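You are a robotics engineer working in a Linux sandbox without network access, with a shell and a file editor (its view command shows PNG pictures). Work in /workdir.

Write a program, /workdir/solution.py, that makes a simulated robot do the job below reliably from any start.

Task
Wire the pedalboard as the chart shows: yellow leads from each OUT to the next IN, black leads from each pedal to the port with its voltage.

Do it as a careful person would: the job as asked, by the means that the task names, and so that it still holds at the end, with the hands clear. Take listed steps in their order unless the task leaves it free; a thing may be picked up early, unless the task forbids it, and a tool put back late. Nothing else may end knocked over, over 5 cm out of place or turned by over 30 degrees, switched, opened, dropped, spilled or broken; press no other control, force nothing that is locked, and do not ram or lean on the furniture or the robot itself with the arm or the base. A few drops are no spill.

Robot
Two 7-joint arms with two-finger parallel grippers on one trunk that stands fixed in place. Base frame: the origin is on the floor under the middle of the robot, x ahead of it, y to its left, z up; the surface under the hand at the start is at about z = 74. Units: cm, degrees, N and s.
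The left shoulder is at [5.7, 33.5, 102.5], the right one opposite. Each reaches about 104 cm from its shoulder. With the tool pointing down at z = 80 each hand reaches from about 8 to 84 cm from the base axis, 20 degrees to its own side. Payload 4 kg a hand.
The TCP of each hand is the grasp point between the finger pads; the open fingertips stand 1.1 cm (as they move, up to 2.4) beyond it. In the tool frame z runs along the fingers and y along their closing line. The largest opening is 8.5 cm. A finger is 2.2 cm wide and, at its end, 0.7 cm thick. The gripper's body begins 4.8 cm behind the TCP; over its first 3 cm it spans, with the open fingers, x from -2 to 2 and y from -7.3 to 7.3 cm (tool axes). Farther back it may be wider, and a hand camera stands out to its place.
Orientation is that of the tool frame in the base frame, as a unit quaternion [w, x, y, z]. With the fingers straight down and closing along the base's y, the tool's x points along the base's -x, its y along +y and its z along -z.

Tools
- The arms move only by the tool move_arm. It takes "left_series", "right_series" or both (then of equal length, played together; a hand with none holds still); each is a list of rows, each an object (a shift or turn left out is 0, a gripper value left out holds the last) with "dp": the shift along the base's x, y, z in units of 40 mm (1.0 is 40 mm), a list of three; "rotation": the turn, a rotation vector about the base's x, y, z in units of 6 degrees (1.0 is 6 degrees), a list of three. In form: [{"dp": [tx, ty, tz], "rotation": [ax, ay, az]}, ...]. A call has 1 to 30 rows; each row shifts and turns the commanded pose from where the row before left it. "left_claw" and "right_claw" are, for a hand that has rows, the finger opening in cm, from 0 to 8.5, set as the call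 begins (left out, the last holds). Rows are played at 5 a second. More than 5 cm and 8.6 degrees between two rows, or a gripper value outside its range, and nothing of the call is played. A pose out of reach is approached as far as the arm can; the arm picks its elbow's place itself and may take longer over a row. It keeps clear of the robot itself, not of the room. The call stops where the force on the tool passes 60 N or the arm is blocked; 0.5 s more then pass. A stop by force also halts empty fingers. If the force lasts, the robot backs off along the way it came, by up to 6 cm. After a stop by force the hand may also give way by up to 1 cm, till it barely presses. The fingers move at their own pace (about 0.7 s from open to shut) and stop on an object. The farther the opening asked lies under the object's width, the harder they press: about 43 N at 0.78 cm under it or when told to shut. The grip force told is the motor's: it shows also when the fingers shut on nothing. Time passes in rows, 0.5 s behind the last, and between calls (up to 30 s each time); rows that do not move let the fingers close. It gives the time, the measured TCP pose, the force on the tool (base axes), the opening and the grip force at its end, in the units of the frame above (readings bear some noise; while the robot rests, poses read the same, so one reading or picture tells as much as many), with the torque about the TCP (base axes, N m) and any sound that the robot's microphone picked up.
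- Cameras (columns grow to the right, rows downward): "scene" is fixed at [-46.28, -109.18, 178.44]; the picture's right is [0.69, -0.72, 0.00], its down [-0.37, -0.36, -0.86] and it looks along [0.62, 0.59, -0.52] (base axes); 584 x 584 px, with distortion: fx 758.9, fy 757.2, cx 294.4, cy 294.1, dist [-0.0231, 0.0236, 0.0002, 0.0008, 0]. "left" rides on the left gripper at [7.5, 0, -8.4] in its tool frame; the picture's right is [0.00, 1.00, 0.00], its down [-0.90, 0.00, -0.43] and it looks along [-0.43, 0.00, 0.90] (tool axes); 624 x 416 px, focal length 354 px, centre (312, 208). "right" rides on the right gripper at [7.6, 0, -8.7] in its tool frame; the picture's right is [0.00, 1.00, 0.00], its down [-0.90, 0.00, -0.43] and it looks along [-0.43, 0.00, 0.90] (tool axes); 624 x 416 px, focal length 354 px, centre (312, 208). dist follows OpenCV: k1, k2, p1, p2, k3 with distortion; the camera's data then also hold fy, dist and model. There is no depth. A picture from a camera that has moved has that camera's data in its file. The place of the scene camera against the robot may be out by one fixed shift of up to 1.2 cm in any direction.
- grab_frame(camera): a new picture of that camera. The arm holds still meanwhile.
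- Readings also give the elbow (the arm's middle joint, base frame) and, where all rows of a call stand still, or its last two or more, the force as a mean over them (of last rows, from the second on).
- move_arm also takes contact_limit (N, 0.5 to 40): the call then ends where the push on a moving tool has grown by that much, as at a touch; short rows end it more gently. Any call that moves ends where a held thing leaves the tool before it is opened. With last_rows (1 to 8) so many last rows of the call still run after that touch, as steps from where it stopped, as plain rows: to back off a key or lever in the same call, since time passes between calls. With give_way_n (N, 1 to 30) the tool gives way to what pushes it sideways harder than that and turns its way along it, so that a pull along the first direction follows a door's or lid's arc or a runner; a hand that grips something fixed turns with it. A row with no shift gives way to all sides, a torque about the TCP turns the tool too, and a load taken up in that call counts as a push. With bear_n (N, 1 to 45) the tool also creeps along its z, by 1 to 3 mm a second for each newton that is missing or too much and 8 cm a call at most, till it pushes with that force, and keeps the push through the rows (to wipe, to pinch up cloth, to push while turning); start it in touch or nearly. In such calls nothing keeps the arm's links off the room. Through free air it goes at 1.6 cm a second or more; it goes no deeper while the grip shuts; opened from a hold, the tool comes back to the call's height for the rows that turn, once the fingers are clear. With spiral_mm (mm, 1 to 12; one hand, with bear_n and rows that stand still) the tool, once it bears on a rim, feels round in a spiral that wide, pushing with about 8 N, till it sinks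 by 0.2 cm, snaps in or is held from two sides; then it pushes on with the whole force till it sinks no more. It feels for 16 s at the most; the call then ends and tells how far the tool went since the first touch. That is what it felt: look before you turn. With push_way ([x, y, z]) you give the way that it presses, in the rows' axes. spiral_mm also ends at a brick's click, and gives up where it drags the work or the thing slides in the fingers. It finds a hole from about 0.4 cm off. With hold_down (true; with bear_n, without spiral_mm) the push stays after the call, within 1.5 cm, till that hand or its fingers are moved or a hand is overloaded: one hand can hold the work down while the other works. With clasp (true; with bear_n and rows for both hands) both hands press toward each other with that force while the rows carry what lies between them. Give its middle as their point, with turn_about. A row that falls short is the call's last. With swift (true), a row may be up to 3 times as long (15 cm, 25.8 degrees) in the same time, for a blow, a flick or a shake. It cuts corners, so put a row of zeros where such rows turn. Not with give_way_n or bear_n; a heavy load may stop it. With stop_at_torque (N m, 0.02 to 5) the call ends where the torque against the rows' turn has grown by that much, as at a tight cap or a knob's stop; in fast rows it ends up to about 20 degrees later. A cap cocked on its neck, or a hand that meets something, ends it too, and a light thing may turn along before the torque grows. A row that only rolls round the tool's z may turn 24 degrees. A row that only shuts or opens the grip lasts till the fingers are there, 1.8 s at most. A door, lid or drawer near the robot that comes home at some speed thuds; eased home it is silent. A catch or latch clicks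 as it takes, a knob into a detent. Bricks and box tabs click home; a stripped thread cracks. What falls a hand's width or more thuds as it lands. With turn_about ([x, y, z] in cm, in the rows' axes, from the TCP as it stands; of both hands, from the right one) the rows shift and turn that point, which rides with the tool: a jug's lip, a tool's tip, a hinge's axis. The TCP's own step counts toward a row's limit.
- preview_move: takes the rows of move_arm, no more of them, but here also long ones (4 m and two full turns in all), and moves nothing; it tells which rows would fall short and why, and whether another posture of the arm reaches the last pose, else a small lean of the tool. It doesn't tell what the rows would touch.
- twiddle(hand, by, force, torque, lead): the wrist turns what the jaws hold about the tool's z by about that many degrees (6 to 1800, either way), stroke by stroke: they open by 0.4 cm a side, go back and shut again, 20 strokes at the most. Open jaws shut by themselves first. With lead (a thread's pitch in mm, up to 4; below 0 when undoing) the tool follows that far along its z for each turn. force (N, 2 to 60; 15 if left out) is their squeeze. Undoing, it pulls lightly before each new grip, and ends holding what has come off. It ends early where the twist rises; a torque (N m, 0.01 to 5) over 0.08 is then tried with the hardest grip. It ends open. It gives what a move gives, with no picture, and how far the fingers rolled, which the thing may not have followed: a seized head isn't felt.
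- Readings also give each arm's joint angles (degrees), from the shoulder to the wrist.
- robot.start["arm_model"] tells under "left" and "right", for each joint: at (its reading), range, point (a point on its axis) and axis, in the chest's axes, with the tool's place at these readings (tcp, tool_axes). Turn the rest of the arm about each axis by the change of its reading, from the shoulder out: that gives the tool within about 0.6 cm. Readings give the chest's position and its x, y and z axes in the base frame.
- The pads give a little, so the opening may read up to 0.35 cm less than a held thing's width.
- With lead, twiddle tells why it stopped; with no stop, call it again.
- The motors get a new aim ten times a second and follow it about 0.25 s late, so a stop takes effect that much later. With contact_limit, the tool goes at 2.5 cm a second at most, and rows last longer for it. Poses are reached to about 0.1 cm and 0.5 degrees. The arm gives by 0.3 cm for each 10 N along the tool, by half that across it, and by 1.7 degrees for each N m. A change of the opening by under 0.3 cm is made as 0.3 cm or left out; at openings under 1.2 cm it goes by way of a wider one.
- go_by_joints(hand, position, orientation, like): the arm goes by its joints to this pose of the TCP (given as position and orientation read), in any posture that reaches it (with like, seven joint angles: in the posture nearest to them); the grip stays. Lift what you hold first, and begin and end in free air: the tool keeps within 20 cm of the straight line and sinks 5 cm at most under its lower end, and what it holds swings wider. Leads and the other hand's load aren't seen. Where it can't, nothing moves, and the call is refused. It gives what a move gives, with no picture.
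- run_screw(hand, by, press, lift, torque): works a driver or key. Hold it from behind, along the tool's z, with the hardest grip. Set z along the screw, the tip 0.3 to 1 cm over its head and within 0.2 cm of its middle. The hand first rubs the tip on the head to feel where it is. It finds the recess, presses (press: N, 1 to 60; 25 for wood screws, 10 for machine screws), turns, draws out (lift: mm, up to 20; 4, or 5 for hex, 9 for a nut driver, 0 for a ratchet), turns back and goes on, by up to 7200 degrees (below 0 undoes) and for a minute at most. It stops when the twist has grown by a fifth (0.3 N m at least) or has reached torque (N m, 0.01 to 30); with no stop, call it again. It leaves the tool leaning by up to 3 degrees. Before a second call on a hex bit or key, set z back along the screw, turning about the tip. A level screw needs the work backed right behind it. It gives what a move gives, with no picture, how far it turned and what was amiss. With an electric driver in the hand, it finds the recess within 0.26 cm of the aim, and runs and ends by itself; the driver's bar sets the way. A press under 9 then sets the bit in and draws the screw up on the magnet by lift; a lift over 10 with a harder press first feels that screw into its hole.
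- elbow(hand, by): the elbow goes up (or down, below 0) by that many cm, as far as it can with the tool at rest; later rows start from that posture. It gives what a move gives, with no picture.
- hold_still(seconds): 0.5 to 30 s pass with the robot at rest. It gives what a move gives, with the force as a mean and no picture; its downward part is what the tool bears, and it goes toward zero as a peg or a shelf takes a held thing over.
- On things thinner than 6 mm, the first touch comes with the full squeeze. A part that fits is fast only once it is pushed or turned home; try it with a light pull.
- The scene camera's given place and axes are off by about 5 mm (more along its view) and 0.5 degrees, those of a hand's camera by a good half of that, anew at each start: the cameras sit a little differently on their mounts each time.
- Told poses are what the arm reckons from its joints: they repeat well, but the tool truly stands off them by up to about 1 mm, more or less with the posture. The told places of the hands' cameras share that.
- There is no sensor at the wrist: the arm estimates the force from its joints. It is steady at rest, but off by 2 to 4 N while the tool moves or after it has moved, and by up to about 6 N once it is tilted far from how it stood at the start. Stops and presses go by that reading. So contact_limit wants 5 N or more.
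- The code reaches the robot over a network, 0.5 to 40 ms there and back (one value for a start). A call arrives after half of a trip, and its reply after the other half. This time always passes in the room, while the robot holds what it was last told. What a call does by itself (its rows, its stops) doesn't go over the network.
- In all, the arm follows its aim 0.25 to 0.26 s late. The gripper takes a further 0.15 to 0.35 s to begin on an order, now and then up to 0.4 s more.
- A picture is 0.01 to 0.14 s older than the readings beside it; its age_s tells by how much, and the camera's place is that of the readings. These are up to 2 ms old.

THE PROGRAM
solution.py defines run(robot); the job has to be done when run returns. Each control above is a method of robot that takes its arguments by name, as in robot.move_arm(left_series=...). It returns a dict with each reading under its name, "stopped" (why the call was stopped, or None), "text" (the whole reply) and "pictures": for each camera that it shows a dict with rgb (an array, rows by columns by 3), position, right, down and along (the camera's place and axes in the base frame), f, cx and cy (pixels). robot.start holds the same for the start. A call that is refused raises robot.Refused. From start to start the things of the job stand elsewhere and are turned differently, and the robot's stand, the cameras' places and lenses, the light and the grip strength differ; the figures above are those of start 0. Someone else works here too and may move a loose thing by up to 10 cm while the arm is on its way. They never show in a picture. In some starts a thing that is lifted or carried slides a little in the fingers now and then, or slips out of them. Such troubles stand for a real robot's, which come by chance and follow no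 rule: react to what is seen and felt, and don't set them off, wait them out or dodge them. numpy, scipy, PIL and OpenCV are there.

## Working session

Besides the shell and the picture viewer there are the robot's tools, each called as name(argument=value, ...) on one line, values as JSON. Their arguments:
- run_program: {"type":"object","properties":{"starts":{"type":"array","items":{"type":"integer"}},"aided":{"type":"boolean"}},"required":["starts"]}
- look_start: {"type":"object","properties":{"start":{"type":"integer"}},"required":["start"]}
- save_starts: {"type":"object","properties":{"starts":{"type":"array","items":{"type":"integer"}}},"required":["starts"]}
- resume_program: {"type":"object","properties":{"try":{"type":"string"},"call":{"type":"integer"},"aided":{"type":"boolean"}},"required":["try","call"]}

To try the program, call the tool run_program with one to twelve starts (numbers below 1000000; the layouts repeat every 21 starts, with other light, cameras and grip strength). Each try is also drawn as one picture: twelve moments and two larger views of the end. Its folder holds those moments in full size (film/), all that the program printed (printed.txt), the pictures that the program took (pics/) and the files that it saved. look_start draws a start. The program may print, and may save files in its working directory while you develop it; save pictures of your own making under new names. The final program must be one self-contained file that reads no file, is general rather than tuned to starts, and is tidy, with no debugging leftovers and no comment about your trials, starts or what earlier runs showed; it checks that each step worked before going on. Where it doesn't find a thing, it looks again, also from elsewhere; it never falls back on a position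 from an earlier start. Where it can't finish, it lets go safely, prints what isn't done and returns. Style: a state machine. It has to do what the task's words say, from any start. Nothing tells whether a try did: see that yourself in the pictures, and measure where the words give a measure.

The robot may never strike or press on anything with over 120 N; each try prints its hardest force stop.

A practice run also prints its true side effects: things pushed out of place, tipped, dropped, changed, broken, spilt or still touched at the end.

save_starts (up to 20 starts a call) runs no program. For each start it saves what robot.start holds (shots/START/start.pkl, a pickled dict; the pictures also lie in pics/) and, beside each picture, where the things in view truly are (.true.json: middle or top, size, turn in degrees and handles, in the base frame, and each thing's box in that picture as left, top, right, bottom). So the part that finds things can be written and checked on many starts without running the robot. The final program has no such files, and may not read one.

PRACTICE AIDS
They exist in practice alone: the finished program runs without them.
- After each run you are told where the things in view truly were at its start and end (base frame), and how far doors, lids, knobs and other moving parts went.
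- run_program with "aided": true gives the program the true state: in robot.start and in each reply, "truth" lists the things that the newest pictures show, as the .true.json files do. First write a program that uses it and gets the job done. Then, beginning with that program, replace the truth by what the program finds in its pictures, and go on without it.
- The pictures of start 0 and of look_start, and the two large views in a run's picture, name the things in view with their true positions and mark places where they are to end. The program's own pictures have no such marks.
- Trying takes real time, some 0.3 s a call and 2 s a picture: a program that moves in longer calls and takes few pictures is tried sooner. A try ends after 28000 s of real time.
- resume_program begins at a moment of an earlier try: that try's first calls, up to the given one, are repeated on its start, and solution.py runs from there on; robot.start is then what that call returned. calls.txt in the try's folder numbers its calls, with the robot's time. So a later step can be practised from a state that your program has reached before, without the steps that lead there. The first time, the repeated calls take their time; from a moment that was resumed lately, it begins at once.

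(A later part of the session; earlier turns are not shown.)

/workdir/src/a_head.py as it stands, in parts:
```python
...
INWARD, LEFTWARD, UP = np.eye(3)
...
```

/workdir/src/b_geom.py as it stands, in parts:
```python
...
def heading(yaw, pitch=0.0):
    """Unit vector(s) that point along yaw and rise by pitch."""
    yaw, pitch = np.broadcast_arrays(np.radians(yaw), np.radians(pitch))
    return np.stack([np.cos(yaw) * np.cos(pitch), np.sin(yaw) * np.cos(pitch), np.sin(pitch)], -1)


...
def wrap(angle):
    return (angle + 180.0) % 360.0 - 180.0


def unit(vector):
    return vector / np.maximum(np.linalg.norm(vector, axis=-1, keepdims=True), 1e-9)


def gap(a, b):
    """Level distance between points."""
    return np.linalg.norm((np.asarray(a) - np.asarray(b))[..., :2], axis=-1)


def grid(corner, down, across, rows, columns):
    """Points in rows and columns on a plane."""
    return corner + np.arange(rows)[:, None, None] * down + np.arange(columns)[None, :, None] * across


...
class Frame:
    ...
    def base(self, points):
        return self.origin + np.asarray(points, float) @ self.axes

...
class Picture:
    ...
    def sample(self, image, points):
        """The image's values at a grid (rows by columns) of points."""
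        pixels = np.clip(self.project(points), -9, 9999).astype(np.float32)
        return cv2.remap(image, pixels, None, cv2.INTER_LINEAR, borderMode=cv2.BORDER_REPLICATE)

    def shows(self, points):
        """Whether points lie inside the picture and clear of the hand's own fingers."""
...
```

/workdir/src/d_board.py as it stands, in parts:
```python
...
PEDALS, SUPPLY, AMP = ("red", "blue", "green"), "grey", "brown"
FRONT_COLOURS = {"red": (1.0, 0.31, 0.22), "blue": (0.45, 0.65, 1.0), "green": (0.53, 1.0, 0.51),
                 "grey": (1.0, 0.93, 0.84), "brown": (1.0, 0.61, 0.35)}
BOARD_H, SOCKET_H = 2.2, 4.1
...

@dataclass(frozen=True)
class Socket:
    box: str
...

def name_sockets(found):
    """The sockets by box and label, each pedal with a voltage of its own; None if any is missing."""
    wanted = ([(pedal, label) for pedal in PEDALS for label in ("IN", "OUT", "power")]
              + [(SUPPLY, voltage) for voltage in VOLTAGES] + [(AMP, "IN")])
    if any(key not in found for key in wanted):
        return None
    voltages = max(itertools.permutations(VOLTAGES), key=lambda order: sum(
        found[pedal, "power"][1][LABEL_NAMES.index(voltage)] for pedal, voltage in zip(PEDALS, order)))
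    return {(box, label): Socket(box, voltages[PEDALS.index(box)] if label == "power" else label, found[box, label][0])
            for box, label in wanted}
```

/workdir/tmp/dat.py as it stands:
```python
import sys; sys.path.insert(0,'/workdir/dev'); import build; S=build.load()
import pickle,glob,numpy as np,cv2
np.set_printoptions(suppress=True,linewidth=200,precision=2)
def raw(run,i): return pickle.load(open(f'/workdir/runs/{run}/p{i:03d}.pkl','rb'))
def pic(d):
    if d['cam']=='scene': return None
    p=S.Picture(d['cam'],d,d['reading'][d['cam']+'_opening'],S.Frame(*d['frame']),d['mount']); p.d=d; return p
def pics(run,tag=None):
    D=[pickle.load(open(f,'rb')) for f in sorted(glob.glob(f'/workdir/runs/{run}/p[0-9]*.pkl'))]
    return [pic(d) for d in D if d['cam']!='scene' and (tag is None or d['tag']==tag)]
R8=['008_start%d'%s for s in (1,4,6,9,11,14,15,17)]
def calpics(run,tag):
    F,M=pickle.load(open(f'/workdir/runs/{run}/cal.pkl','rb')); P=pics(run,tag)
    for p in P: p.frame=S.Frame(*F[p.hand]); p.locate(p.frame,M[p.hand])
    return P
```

View /workdir/tmp/v.png

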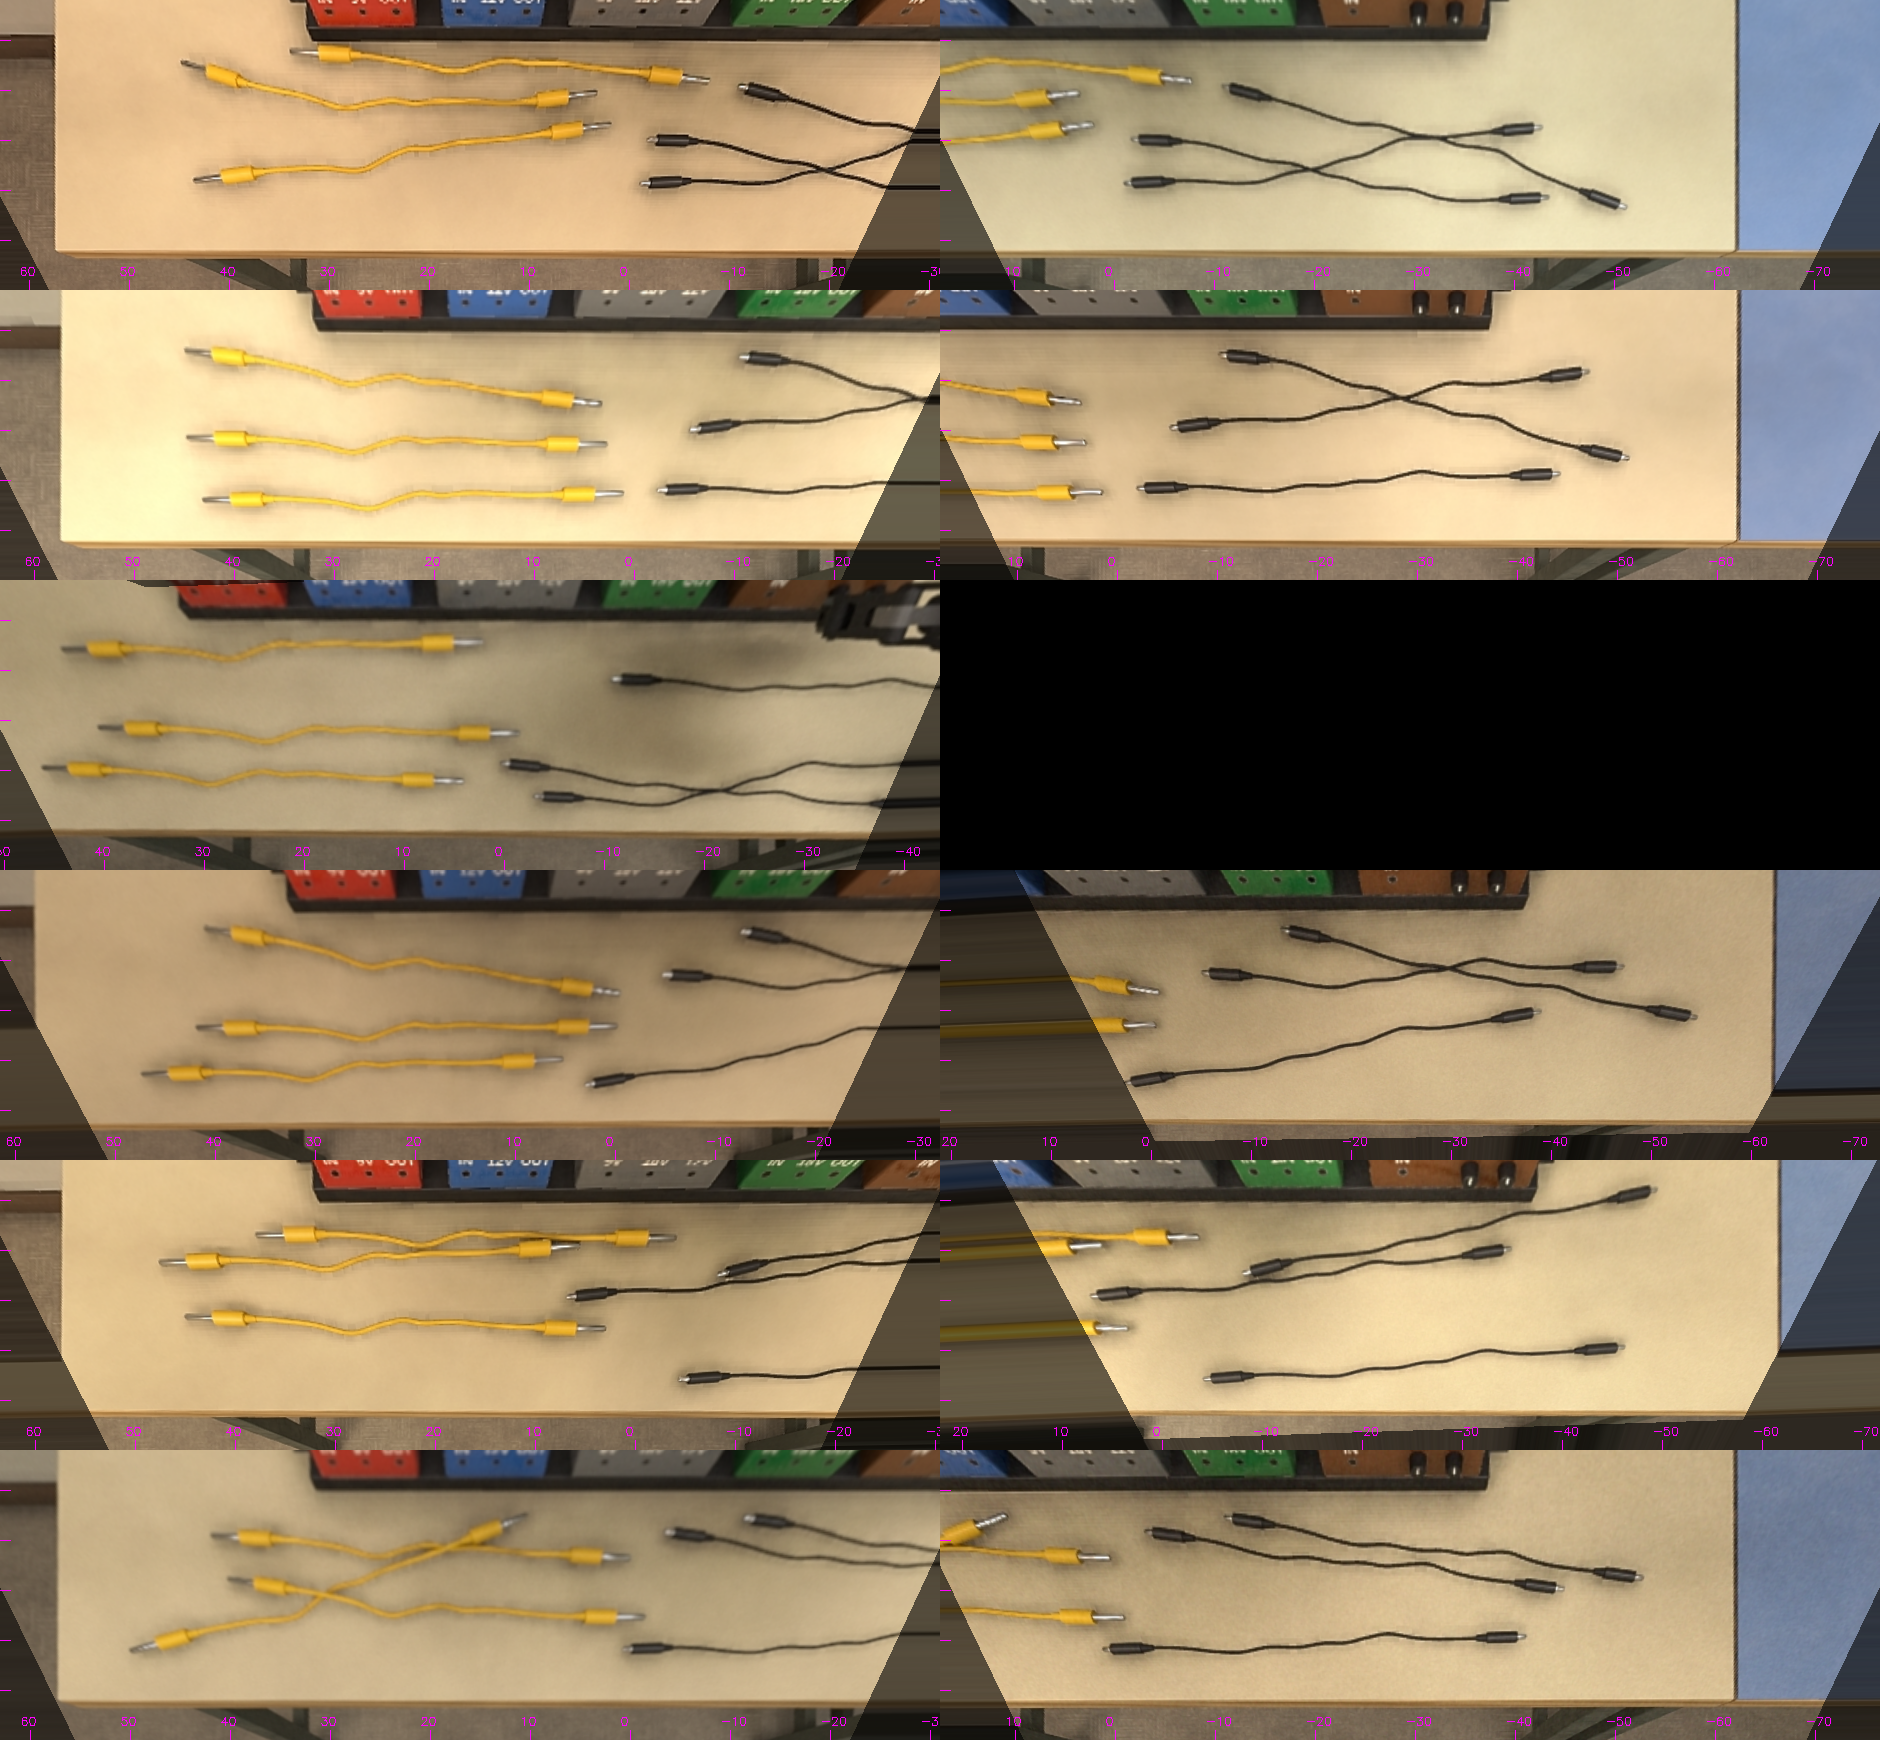

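```bash
cd /workdir && python3 - <<'E'
s=open('src/d_board.py').read()
a=s.index('@dataclass(frozen=True)\nclass Link'); b=s.index('def name_sockets')
s=s[:a]+s[b:]
s+='''

class Board:
    """The boxes' shapes around the sockets that were found, and the table's edges."""

    def __init__(self, sockets):
        self.sockets = sockets
        middles = {box: np.mean([socket.v for socket in sockets.values() if socket.box == box]) for box in FRONT_COLOURS}
        self.middle = middles[SUPPLY]
        amp = middles[AMP]
        boxes = [((0, middles[pedal] - 4.6, 0), (11, middles[pedal] + 4.6, 6.5)) for pedal in PEDALS]
        boxes += [((5, middles[pedal] - 4.0, 0), (11, middles[pedal] + 4.0, 8.6)) for pedal in PEDALS]
        boxes += [((0, self.middle - 6.5, 0), (11, self.middle + 6.5, 6.5)),
                  ((0, amp - 11.6, 0), (11, amp + 3.0, 14.6)), ((-1.7, amp - 10.3, 3.5), (0, amp - 4.9, 5.7))]
        right, left = min(low[1] for low, _ in boxes) - 1.4, max(high[1] for _, high in boxes) + 1.4
        boxes += [((-0.5, right, 0), (13, left, BOARD_H)), ((3.5, right - 2.6, 0), (9, left + 2.6, 0.8))]
        self.boxes = np.array(boxes, float)
        self.front, self.right, self.left = -40.0, -90.0, 90.0

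    def clearance(self, points):
        """How far points are from the nearest box."""
        points = np.asarray(points)[..., None, :]
        outside = np.maximum(np.maximum(self.boxes[:, 0] - points, points - self.boxes[:, 1]), 0.0)
        return np.linalg.norm(outside, axis=-1).min(-1)

    def margin(self, points):
        """How far points are inside the table's edges."""
        u, v = points[..., 0], points[..., 1]
        return np.minimum(u - self.front, np.minimum(v - self.right, self.left - v))

    def find_edges(self, pictures):
        """Measure how far the table's colour goes on; what no picture shows doesn't count as table."""
        points = grid(np.array([-2.0, -90.0, 0.0]), -0.2 * INWARD, 0.2 * LEFTWARD, 190, 900)
        table = np.zeros(points.shape[:2], bool)
        for picture in pictures:
            colour, shown = np.log(picture.sample(picture.rgb, points) + 5.0), picture.shows(points)
            near = shown & (points[..., 0] > -12) & (np.abs(points[..., 1] - self.middle) < 30)
            if near.any():
                change = colour - np.median(colour[near], axis=0)
                table |= shown & (change.mean(-1) > -0.42) & (np.ptp(change, axis=-1) < 0.22)
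        table = cv2.morphologyEx(table.astype(np.uint8), cv2.MORPH_CLOSE, np.ones((9, 9), np.uint8)) > 0
        middle = int((self.middle + 90.0) / 0.2)
        depth = np.argmin(np.append(table[:, middle - 125:middle + 125].mean(1) > 0.5, False))
        columns = table[:max(depth, 1)].mean(0) > 0.5
        self.front = -2.0 - 0.2 * depth
        self.left = self.middle + 0.2 * np.argmin(np.append(columns[middle:], False))
        self.right = self.middle - 0.2 * np.argmin(np.append(columns[middle::-1], False))
        return self.front < -10 and self.left - self.right > 70
'''
open('src/d_board.py','w').write(s)
E
cat > src/e_leads.py <<'E'


# ---------------------------------------------------------------- seeing the leads

BODY, RELIEF = 3.1, 1.0             # lengths of a plug's body and of the sleeve behind it


@dataclass(frozen=True)
class Kind:
    """A kind of lead."""
    name: str
    tip: float                      # length of the metal tip
    radius: float
    sleeve_radius: float
    cable_radius: float
    cable_length: float


PATCH = Kind("yellow", 3.0, 0.7, 0.48, 0.27, 28.5)
POWER = Kind("black", 0.9, 0.55, 0.38, 0.175, 32.8)
KINDS = (PATCH, POWER)


@dataclass(frozen=True, eq=False)
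class Plug:
    """A plug, by the middle of its body; socket is where it is seated, if anywhere."""
    kind: Kind
    middle: np.ndarray
    yaw: float
    pitch: float = 0.0
    socket: Socket = None
    match: float = 1.0

    @classmethod
    def seated(cls, kind, socket):
        return cls(kind, socket.mouth - BODY / 2 * INWARD, 0.0, socket=socket)

    @property
    def axis(self):
        return heading(self.yaw, self.pitch)

    def at(self, ahead):
        return self.middle + np.multiply.outer(ahead, self.axis)

    @property
    def tip(self):
        return self.at(BODY / 2 + self.kind.tip)

    @property
    def rear(self):
        return self.at(-BODY / 2 - RELIEF)

    def outline(self, eye, rays):
        """How deep rays from an eye pass inside the plug's body, sleeve and cable end; below 0 they miss."""
        axis, offset = self.axis, eye - self.middle
        slope = rays @ axis
        sine = np.sqrt(np.maximum(1 - slope ** 2, 1e-4))
        aside = np.abs(rays @ np.cross(axis, offset)) / sine
        along = (offset @ axis - (rays @ offset) * slope) / sine ** 2
        kind, depth = self.kind, -np.inf
        for radius, back, front in ((kind.radius, -BODY / 2, BODY / 2),
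                                    (kind.sleeve_radius - 0.04, -BODY / 2 - RELIEF / 2, 0.0),
                                    (kind.sleeve_radius - 0.11, -BODY / 2 - RELIEF, 0.0),
                                    (kind.cable_radius, -BODY / 2 - RELIEF - 5.0, 0.0)):
            bulge = np.sqrt(np.maximum(radius ** 2 - aside ** 2, 1e-4)) * np.abs(slope)
            depth = np.maximum(depth, np.minimum(radius - aside, np.minimum(front - along, along - back) * sine + bulge))
        return depth


@dataclass(eq=False)
class Lead:
    """A cable's course with the plugs seen at its ends; it starts at the first of them."""
    kind: Kind
    plugs: list
    course: np.ndarray

    @property
    def anchors(self):
        return [plug for plug in self.plugs if plug.socket]

    @property
    def loose(self):
        return [plug for plug in self.plugs if not plug.socket]


class TopView:
    """A picture laid flat on the table, with maps of how much each spot looks like each kind of lead."""
    HEIGHT = 0.4

    def __init__(self, picture, board, middle, half_size, cell=0.1):
        self.picture, self.cell = picture, cell
        self.corner = np.array([middle[0] - half_size[0], middle[1] - half_size[1], self.HEIGHT])
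        self.points = grid(self.corner, cell * INWARD, cell * LEFTWARD, *(int(2 * half / cell) for half in half_size))
        rgb = picture.sample(picture.rgb, self.points) + 1.0
        hidden = np.zeros(rgb.shape[:2], np.uint8)
        for low, high in board.boxes:
            corners = self.flatten(np.array(list(itertools.product(*zip(low, high)))))
            cv2.fillConvexPoly(hidden, cv2.convexHull(self.cells(corners).round().astype(np.int32)), 1)
        self.valid = picture.shows(self.points) & (board.margin(self.points) > 0.3) & (hidden == 0)
        bare = np.where(self.valid[..., None], rgb, np.median(rgb[self.valid], axis=0) if self.valid.any() else 1.0)
        bare = cv2.resize(bare, None, fx=cell / 0.4, fy=cell / 0.4, interpolation=cv2.INTER_AREA)
        bare = cv2.medianBlur(np.clip(bare, 1, 255).astype(np.uint8), 15).astype(np.float32)
        red, _, blue = np.moveaxis(rgb / cv2.resize(cv2.blur(bare, (5, 5)), rgb.shape[1::-1]), -1, 0)
        self.maps = {PATCH: np.clip((red - blue) / np.maximum(red, 0.55) / 0.7, 0, 1) * self.valid,
                     POWER: np.clip((0.9 - np.maximum(red, blue)) / 0.6, 0, 1) * self.valid}

    def flatten(self, points, height=HEIGHT):
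        """Where the camera's rays through points reach a height."""
        eye = self.picture.eye
        return eye + (points - eye) * (eye[2] - np.asarray(height))[..., None] / np.maximum(eye[2] - points[..., 2:], 1.0)

    def cells(self, points):
        return ((points[..., :2] - self.corner[:2]) / self.cell)[..., ::-1]

    def read(self, image, points, outside=0.0):
        """A map's values at flat points, given in rows and columns."""
        return cv2.remap(image.astype(np.float32, copy=False), self.cells(points).astype(np.float32), None,
                         cv2.INTER_LINEAR, borderMode=cv2.BORDER_CONSTANT, borderValue=outside)

    def patch(self, plug, step):
        """The rays, map values and weights around a plug."""
        along, across = np.mgrid[-3.2:2.6:step, -1.3:1.31:step]
        points = self.flatten(plug.at(along) + across[..., None] * heading(plug.yaw + 90.0))
        return (unit(points - self.picture.eye).reshape(-1, 3), self.read(self.maps[plug.kind], points).ravel(),
                self.read(self.valid, points).ravel())

    def plugs(self, kind):
        """What looks like loose plugs of a kind, best first."""
        thick = cv2.GaussianBlur(self.maps[kind], (0, 0), 0.4 / self.cell)
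        peaks = (thick > 0.55) & (thick == cv2.dilate(thick, np.ones((int(1.5 / self.cell) | 1,) * 2, np.uint8)))
        spots = self.points[peaks][np.argsort(-thick[peaks])[:40]]
        shifts, yaws = (values.ravel() for values in np.meshgrid(np.arange(-1.2, 1.3, 0.3), np.arange(0.0, 360.0, 10.0)))
        along, across = (values.ravel() for values in np.mgrid[-3.4:2.8:0.2, -1.2:1.21:0.2])
        model = Plug(kind, np.zeros(3), 0.0).outline(100 * UP, unit(np.stack([along, across, 0 * along - 100], -1)))
        model = 0.5 + 0.5 * np.tanh(model / 0.15)
        model = unit(model - model.mean())
        offsets = ((shifts[:, None] + along)[..., None] * heading(yaws)[:, None]
                   + across[:, None] * heading(yaws + 90.0)[:, None])
        found = []
        for spot in spots:
            if any(gap(spot, self.flatten(plug.middle)) < 0.9 and plug.match > 0.9 for plug in found):
                continue
            seen = self.read(self.maps[kind], spot + offsets)
            match = unit(seen - seen.mean(1, keepdims=True)) @ model
            best = match.argmax()
            if match[best] > 0.55:
                middle = self.flatten(spot + shifts[best] * heading(yaws[best]), kind.radius)
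                found.append(fit_plug(Plug(kind, middle, wrap(yaws[best])), [self], lying=True))
        kept = []
        for plug in sorted(found, key=lambda plug: -plug.match):
            if plug.match > 0.68 and not any(overlap(plug, better) for better in kept):
                kept.append(plug)
        return kept

    def trace(self, plug):
        """Smooth ways along the cable from a plug: for each cm the places, bearings, costs and parents."""
        kind = plug.kind
        sight = np.maximum(self.maps[kind] / (0.7 if kind is PATCH else 0.55), 0.6 * self.maps[KINDS[kind is PATCH]])
        miss = np.where(self.valid, 3.0 * (1 - np.minimum(sight, 1)) ** 2, BLIND_COST).astype(np.float32)
        turns = np.arange(-30.0, 31.0, 6.0)
        places = self.flatten(plug.rear)[None] + np.arange(-0.6, 0.61, 0.2)[:, None] * heading(plug.yaw + 90.0)
        steps = [(places, np.full(7, plug.yaw + 180.0), (np.arange(-0.6, 0.61, 0.2) / 0.4) ** 2, None)]
        for _ in range(int(kind.cable_length) + 8):
            places, bearings, costs, _ = steps[-1]
            bearings = bearings[:, None] + turns
            ahead = heading(bearings)
            costs = costs[:, None] + (turns / 22.0) ** 2 + sum(
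                self.read(miss, places[:, None] + share * ahead, BLIND_COST) for share in (0.5, 1.0)) / 2
            places, bearings, costs = (places[:, None] + ahead).reshape(-1, 3), bearings.ravel(), costs.ravel()
            order = np.argsort(costs)
            cells = np.floor(np.column_stack([places[order, :2] / 0.25, bearings[order] / 12.0])) @ [1e6, 1e3, 1.0]
            best = order[np.sort(np.unique(cells, return_index=True)[1])[:400]]
            steps.append((places[best], bearings[best], costs[best], best // len(turns)))
        return steps

    def course(self, steps, step, index, anchors):
        """The traced way that ends at a step's state, raised where it runs up to seated plugs."""
        points = []
        for places, _, _, parents in steps[step::-1]:
            points.append(places[index])
            index = index if parents is None else parents[index]
        points, along = np.array(points[::-1]), np.arange(step + 1.0)
        rise = sum(np.cos(np.minimum(np.abs(along - end), 16.0) * np.pi / 32) ** 2 for end in anchors)
        return self.flatten(points, 0.25 + np.minimum(rise + 0 * along, 1.0) * (SOCKET_H - 0.25))


BLIND_COST = 0.8                    # for a cm of cable that a picture can't show


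def overlap(a, b):
    """Whether two plugs are the same thing seen twice."""
    return gap(a.at(np.array([-1.0, 0.0, 1.0]))[:, None], b.at(np.array([-1.0, 0.0, 1.0]))).min() < 0.8


def fit_plug(guess, views, lying=False):
    """The plug's pose that best explains the views; a lying plug is taken to be flat on the table."""
    patches = [view.patch(guess, 1.2 * view.cell) for view in views]

    def pose(values):
        return replace(guess, middle=guess.middle + values[:3], yaw=guess.yaw + 10 * values[3],
                       pitch=guess.pitch + 10 * values[4])

    def renders(values):
        return [0.5 + 0.5 * np.tanh(pose(values).outline(view.picture.eye, rays) / (1.4 * view.cell))
                for view, (rays, _, _) in zip(views, patches)]

    def misfit(values):
        plug, stiffness = pose(values), 30.0 if lying else 0.3
        return np.concatenate([*((values[5] * model - seen) * weight
                                 for model, (_, seen, weight) in zip(renders(values), patches)),
                               stiffness * np.array([plug.middle[2] - plug.kind.radius, plug.pitch / 10]), 0.05 * values[:4]])

    fit = least_squares(misfit, [0, 0, 0, 0, 0, 1.0], loss="cauchy", f_scale=0.3, max_nfev=12, diff_step=None)
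    matches = [np.corrcoef(model[weight > 0.5], seen[weight > 0.5] + 1e-6 * model[weight > 0.5])[0, 1]
               if weight @ model > 0.6 * model.sum() else 0.0
               for model, (_, seen, weight) in zip(renders(fit.x), patches)]
    return replace(pose(fit.x), match=min(matches))


def join(view, steps, start, end):
    """The cheapest traced way from one plug to another: its cost, step and state."""
    seated = bool(start.socket) + bool(end.socket)
    length, spread = start.kind.cable_length + 1.5 * seated, 1.2 + seated
    goal, best = view.flatten(end.rear), (np.inf, 0, 0)
    for step in range(int(length - 3 * spread), len(steps)):
        places, bearings, costs, _ = steps[step]
        offset = goal - places
        ahead = np.clip(offset @ end.axis, -0.5, 0.5)
        total = (costs + (gap(offset, ahead[:, None] * end.axis) / (0.5 if end.socket else 0.35)) ** 2
                 + (wrap(bearings - end.yaw) / 25.0) ** 2 + ((step + ahead - length) / spread) ** 2)
        best = min(best, (total.min(), step, total.argmin()))
    return best


def find_leads(views, kind, seated, partners):
    """The leads of a kind; seated lists the sockets that hold its plugs, partners those known to share a lead."""
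    sightings = [(plug.match - 0.004 * gap(plug.middle, view.picture.eye), plug)
                 for view in views for plug in view.plugs(kind)]
    plugs = [Plug.seated(kind, socket) for socket in seated]
    for _, plug in sorted(sightings, key=lambda sighting: -sighting[0]):
        if len(plugs) < 9 and not any(overlap(plug, known) for known in plugs):
            plugs.append(plug)
    traces = {(plug, view): view.trace(plug) for plug in plugs for view in views if view.picture.shows(plug.rear)}

    def worth(plug):
        return 30.0 if plug.socket else 20.0 + 80.0 * (plug.match - 0.9)

    options = []
    for a, b in itertools.combinations(plugs, 2):
        ways = [(*join(view, steps, start, end), view, start, end)
                for (plug, view), steps in traces.items() for start, end in ((a, b), (b, a)) if plug is start]
        if ways:
            cost, step, index, view, start, end = min(ways, key=lambda way: way[0])
            course = view.course(traces[start, view], step, index, [0] * bool(start.socket) + [step] * bool(end.socket))
            known = 12.0 * ({a.socket, b.socket} in partners)
            options.append((cost - worth(a) - worth(b) - known, Lead(kind, [start, end], course)))
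    for (plug, view), steps in traces.items():
        step = int(kind.cable_length)
        course = view.course(steps, step, 0, [0] * bool(plug.socket))
        options.append((steps[step][2][0] + 6.0 - worth(plug), Lead(kind, [plug], course)))
    options = sorted((option for option in options if option[0] < 0), key=lambda option: option[0])[:30]
    best_cost, best = 0.0, []
    for chosen in itertools.chain.from_iterable(itertools.combinations(options, count) for count in (1, 2, 3)):
        used = [plug for _, lead in chosen for plug in lead.plugs]
        cost = sum(cost for cost, _ in chosen)
        if cost < best_cost and len(set(used)) == len(used):
            best_cost, best = cost, [lead for _, lead in chosen]
    return best
E
cat >> tmp/dat.py <<'E'
def board():
    V=dict(zip([(p,l) for p in S.PEDALS[:2] for l in('IN','power','OUT')]+[('grey',l) for l in('9V','18V','12V')]+[('green',l) for l in('IN','power','OUT')]+[('brown','IN')],[28.9,25.8,22.7,16.9,13.8,10.7,3.8,0,-3.8,-10.7,-13.8,-16.9,-24.2]))
    return S.Board({k:S.Socket(k[0],k[1],v) for k,v in V.items()})
def draw(view,leads,extra=()):
    im=(view.picture.sample(view.picture.rgb,view.points)*np.where(view.valid,1,.6)[...,None]).astype(np.uint8).copy()
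    C=lambda p:tuple(int(x) for x in view.cells(view.flatten(np.asarray(p,float))).round())
    for p in extra: cv2.circle(im,C(p.middle),4,(255,255,255),1)
    for i,l in enumerate(leads):
        col=[(255,0,0),(0,160,0),(0,0,255)][i%3]
        for a,b in zip(l.course,l.course[1:]): cv2.line(im,C(a),C(b),col,1)
        for p in l.plugs: cv2.line(im,C(p.rear),C(p.tip),col,1); cv2.circle(im,C(p.tip),3,col,-1)
    return np.ascontiguousarray(im[::-1,::-1])
def truth_plugs(p):
    out=[]
    for t in p.d['truth'] or []:
        if 'plug' in t['name']: out.append((S.PATCH if 'patch' in t['name'] else S.POWER,np.array(t['centre']),t['yaw']+90,t['tilt']))
    return out
E
cat > tmp/t_lead.py <<'E'
from dat import *
import time
out=[]
for run in R8:
    B=board(); P=calpics(run,'post'); ok=B.find_edges(P); t=time.time()
    V=[S.TopView(p,B,(-8,p.eye[1]),(15,47)) for p in P]; t1=time.time()
    L=[l for k in S.KINDS for l in S.find_leads(V,k,[],[])]
    print(run,ok,np.round([B.front,B.left,B.right],1),'%.1f %.1f'%(t1-t,time.time()-t1),[[round(p.match,2) for p in l.plugs] for l in L])
    T=[t for p in P for t in truth_plugs(p)]; E=[]
    for l in L:
        for p in l.plugs:
            c=P[0].frame.base((p.tip+p.rear)/2); k,m,y,_=min(T,key=lambda t:S.gap(t[1],c))
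            if S.gap(m,c)<2: E.append([*(c-m)[:2],(p.yaw+P[0].frame.yaw-y+90)%180-90])
    print('    err max',np.abs(E).max(0),'all',[[round(p.match,2) for p in v.plugs(k)] for v in V for k in S.KINDS])
    row=[draw(v,L) for v in V]; out.append(np.hstack((row+[row[0]*0])[:2]))
cv2.imwrite('tmp/v.png',np.vstack([out[i] for i in (0,2,4,5,6,7)])[:,:,::-1])
E
python3 tmp/t_lead.py
```

```text
008_start1 True [-30.8  60.4 -62.4] 0.1 1.1 [[np.float64(0.99), np.float64(0.98)], [np.float64(0.98), np.float64(0.98)], [np.float64(0.97), np.float64(0.97)], [np.float64(0.96), np.float64(0.94)], [np.float64(0.94), np.float64(0.94)], [np.float64(0.93), np.float64(0.95)]]
    err max [0.1  0.22 2.28] all [[np.float64(0.99), np.float64(0.98), np.float64(0.98), np.float64(0.98), np.float64(0.97), np.float64(0.97)], [np.float64(0.91), np.float64(0.9), np.float64(0.9)], [np.float64(0.96), np.float64(0.95), np.float64(0.95)], [np.float64(0.96), np.float64(0.95), np.float64(0.94), np.float64(0.94), np.float64(0.94), np.float64(0.93), np.float64(0.87), np.float64(0.68)]]
008_start4 True [-31.   61.4 -62.2] 0.1 1.1 [[np.float64(0.98), np.float64(0.98)], [np.float64(0.99), np.float64(0.98)], [np.float64(0.98), np.float64(0.98)], [np.float64(0.92), np.float64(0.94)], [np.float64(0.93), np.float64(0.93)], [np.float64(0.93), np.float64(0.9)]]
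    err max [0.38 0.16 0.61] all [[np.float64(0.99), np.float64(0.98), np.float64(0.98), np.float64(0.98), np.float64(0.98), np.float64(0.98)], [np.float64(0.93), np.float64(0.92), np.float64(0.9), np.float64(0.76)], [np.float64(0.95), np.float64(0.95), np.float64(0.95)], [np.float64(0.94), np.float64(0.93), np.float64(0.93), np.float64(0.93), np.float64(0.92), np.float64(0.9)]]
008_start6 True [-30.   48.2 -39.2] 0.0 0.7 [[np.float64(0.99), np.float64(0.99)], [np.float64(0.99), np.float64(0.99)], [np.float64(0.99), np.float64(0.99)], [np.float64(0.95)], [np.float64(0.94)], [np.float64(0.96)]]
    err max [0.24 0.22 1.12] all [[np.float64(0.99), np.float64(0.99), np.float64(0.99), np.float64(0.99), np.float64(0.99), np.float64(0.99)], [np.float64(0.96), np.float64(0.95), np.float64(0.94), np.float64(0.92), np.float64(0.89), np.float64(0.81), np.float64(0.79)]]
008_start9 True [-27.4  56.6 -62.6] 0.1 1.2 [[np.float64(0.99), np.float64(0.99)], [np.float64(0.99), np.float64(0.99)], [np.float64(0.99), np.float64(0.99)], [np.float64(0.95), np.float64(0.94)], [np.float64(0.91), np.float64(0.94)], [np.float64(0.87), np.float64(0.93)]]
    err max [0.92 0.65 1.4 ] all [[np.float64(0.99), np.float64(0.99), np.float64(0.99), np.float64(0.99), np.float64(0.99), np.float64(0.99)], [np.float64(0.95), np.float64(0.92), np.float64(0.87), np.float64(0.73)], [np.float64(0.95), np.float64(0.83)], [np.float64(0.94), np.float64(0.94), np.float64(0.94), np.float64(0.93), np.float64(0.91), np.float64(0.87), np.float64(0.85), np.float64(0.82), np.float64(0.72)]]
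008_start11 True [-27.8  58.2 -61.8] 0.1 1.2 [[np.float64(0.97), np.float64(0.98)], [np.float64(0.99), np.float64(0.96)], [np.float64(0.96)], [np.float64(0.94), np.float64(0.97)], [np.float64(0.94), np.float64(0.93)], [np.float64(0.77), np.float64(0.97)]]
    err max [0.5  0.24 1.17] all [[np.float64(0.99), np.float64(0.98), np.float64(0.97), np.float64(0.96), np.float64(0.96), np.float64(0.73)], [np.float64(0.94), np.float64(0.93), np.float64(0.81), np.float64(0.76)], [np.float64(0.95), np.float64(0.91)], [np.float64(0.97), np.float64(0.97), np.float64(0.94), np.float64(0.93), np.float64(0.91), np.float64(0.91), np.float64(0.82), np.float64(0.77)]]
008_start14 True [-30.6  59.4 -62.2] 0.1 1.2 [[np.float64(0.99), np.float64(0.99)], [np.float64(0.99), np.float64(0.99)], [np.float64(0.89), np.float64(0.99)], [np.float64(0.94), np.float64(0.95)], [np.float64(0.94), np.float64(0.93)], [np.float64(0.93), np.float64(0.91)]]
    err max [0.42 0.27 4.59] all [[np.float64(0.99), np.float64(0.99), np.float64(0.99), np.float64(0.99), np.float64(0.99), np.float64(0.89), np.float64(0.8)], [np.float64(0.95), np.float64(0.94), np.float64(0.93), np.float64(0.92), np.float64(0.82)], [np.float64(0.96), np.float64(0.95), np.float64(0.73)], [np.float64(0.95), np.float64(0.94), np.float64(0.93), np.float64(0.93), np.float64(0.92), np.float64(0.91), np.float64(0.85)]]
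008_start15 True [-30.4  58.2 -62.4] 0.1 0.9 [[np.float64(0.99), np.float64(0.99)], [np.float64(0.93), np.float64(0.99)], [np.float64(0.99)], [np.float64(0.94), np.float64(0.97)], [np.float64(0.96), np.float64(0.85)], [np.float64(0.79), np.float64(0.97)]]
    err max [0.22 0.33 0.78] all [[np.float64(0.99), np.float64(0.99), np.float64(0.99), np.float64(0.99), np.float64(0.93)], [np.float64(0.94), np.float64(0.9), np.float64(0.75)], [np.float64(0.96), np.float64(0.95)], [np.float64(0.97), np.float64(0.97), np.float64(0.96), np.float64(0.94), np.float64(0.85), np.float64(0.79)]]
008_start17 True [-29.2  62.2 -62.2] 0.1 1.1 [[np.float64(0.99), np.float64(0.99)], [np.float64(0.99), np.float64(0.98)], [np.float64(0.98), np.float64(0.99)], [np.float64(0.95), np.float64(0.96)], [np.float64(0.96), np.float64(0.95)], [np.float64(0.93), np.float64(0.96)]]
    err max [0.32 0.62 0.83] all [[np.float64(0.99), np.float64(0.99), np.float64(0.99), np.float64(0.99), np.float64(0.98), np.float64(0.98)], [np.float64(0.96), np.float64(0.95), np.float64(0.95), np.float64(0.78), np.float64(0.7)], [np.float64(0.95), np.float64(0.95), np.float64(0.94)], [np.float64(0.96), np.float64(0.96), np.float64(0.95), np.float64(0.94), np.float64(0.93), np.float64(0.86)]]
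```

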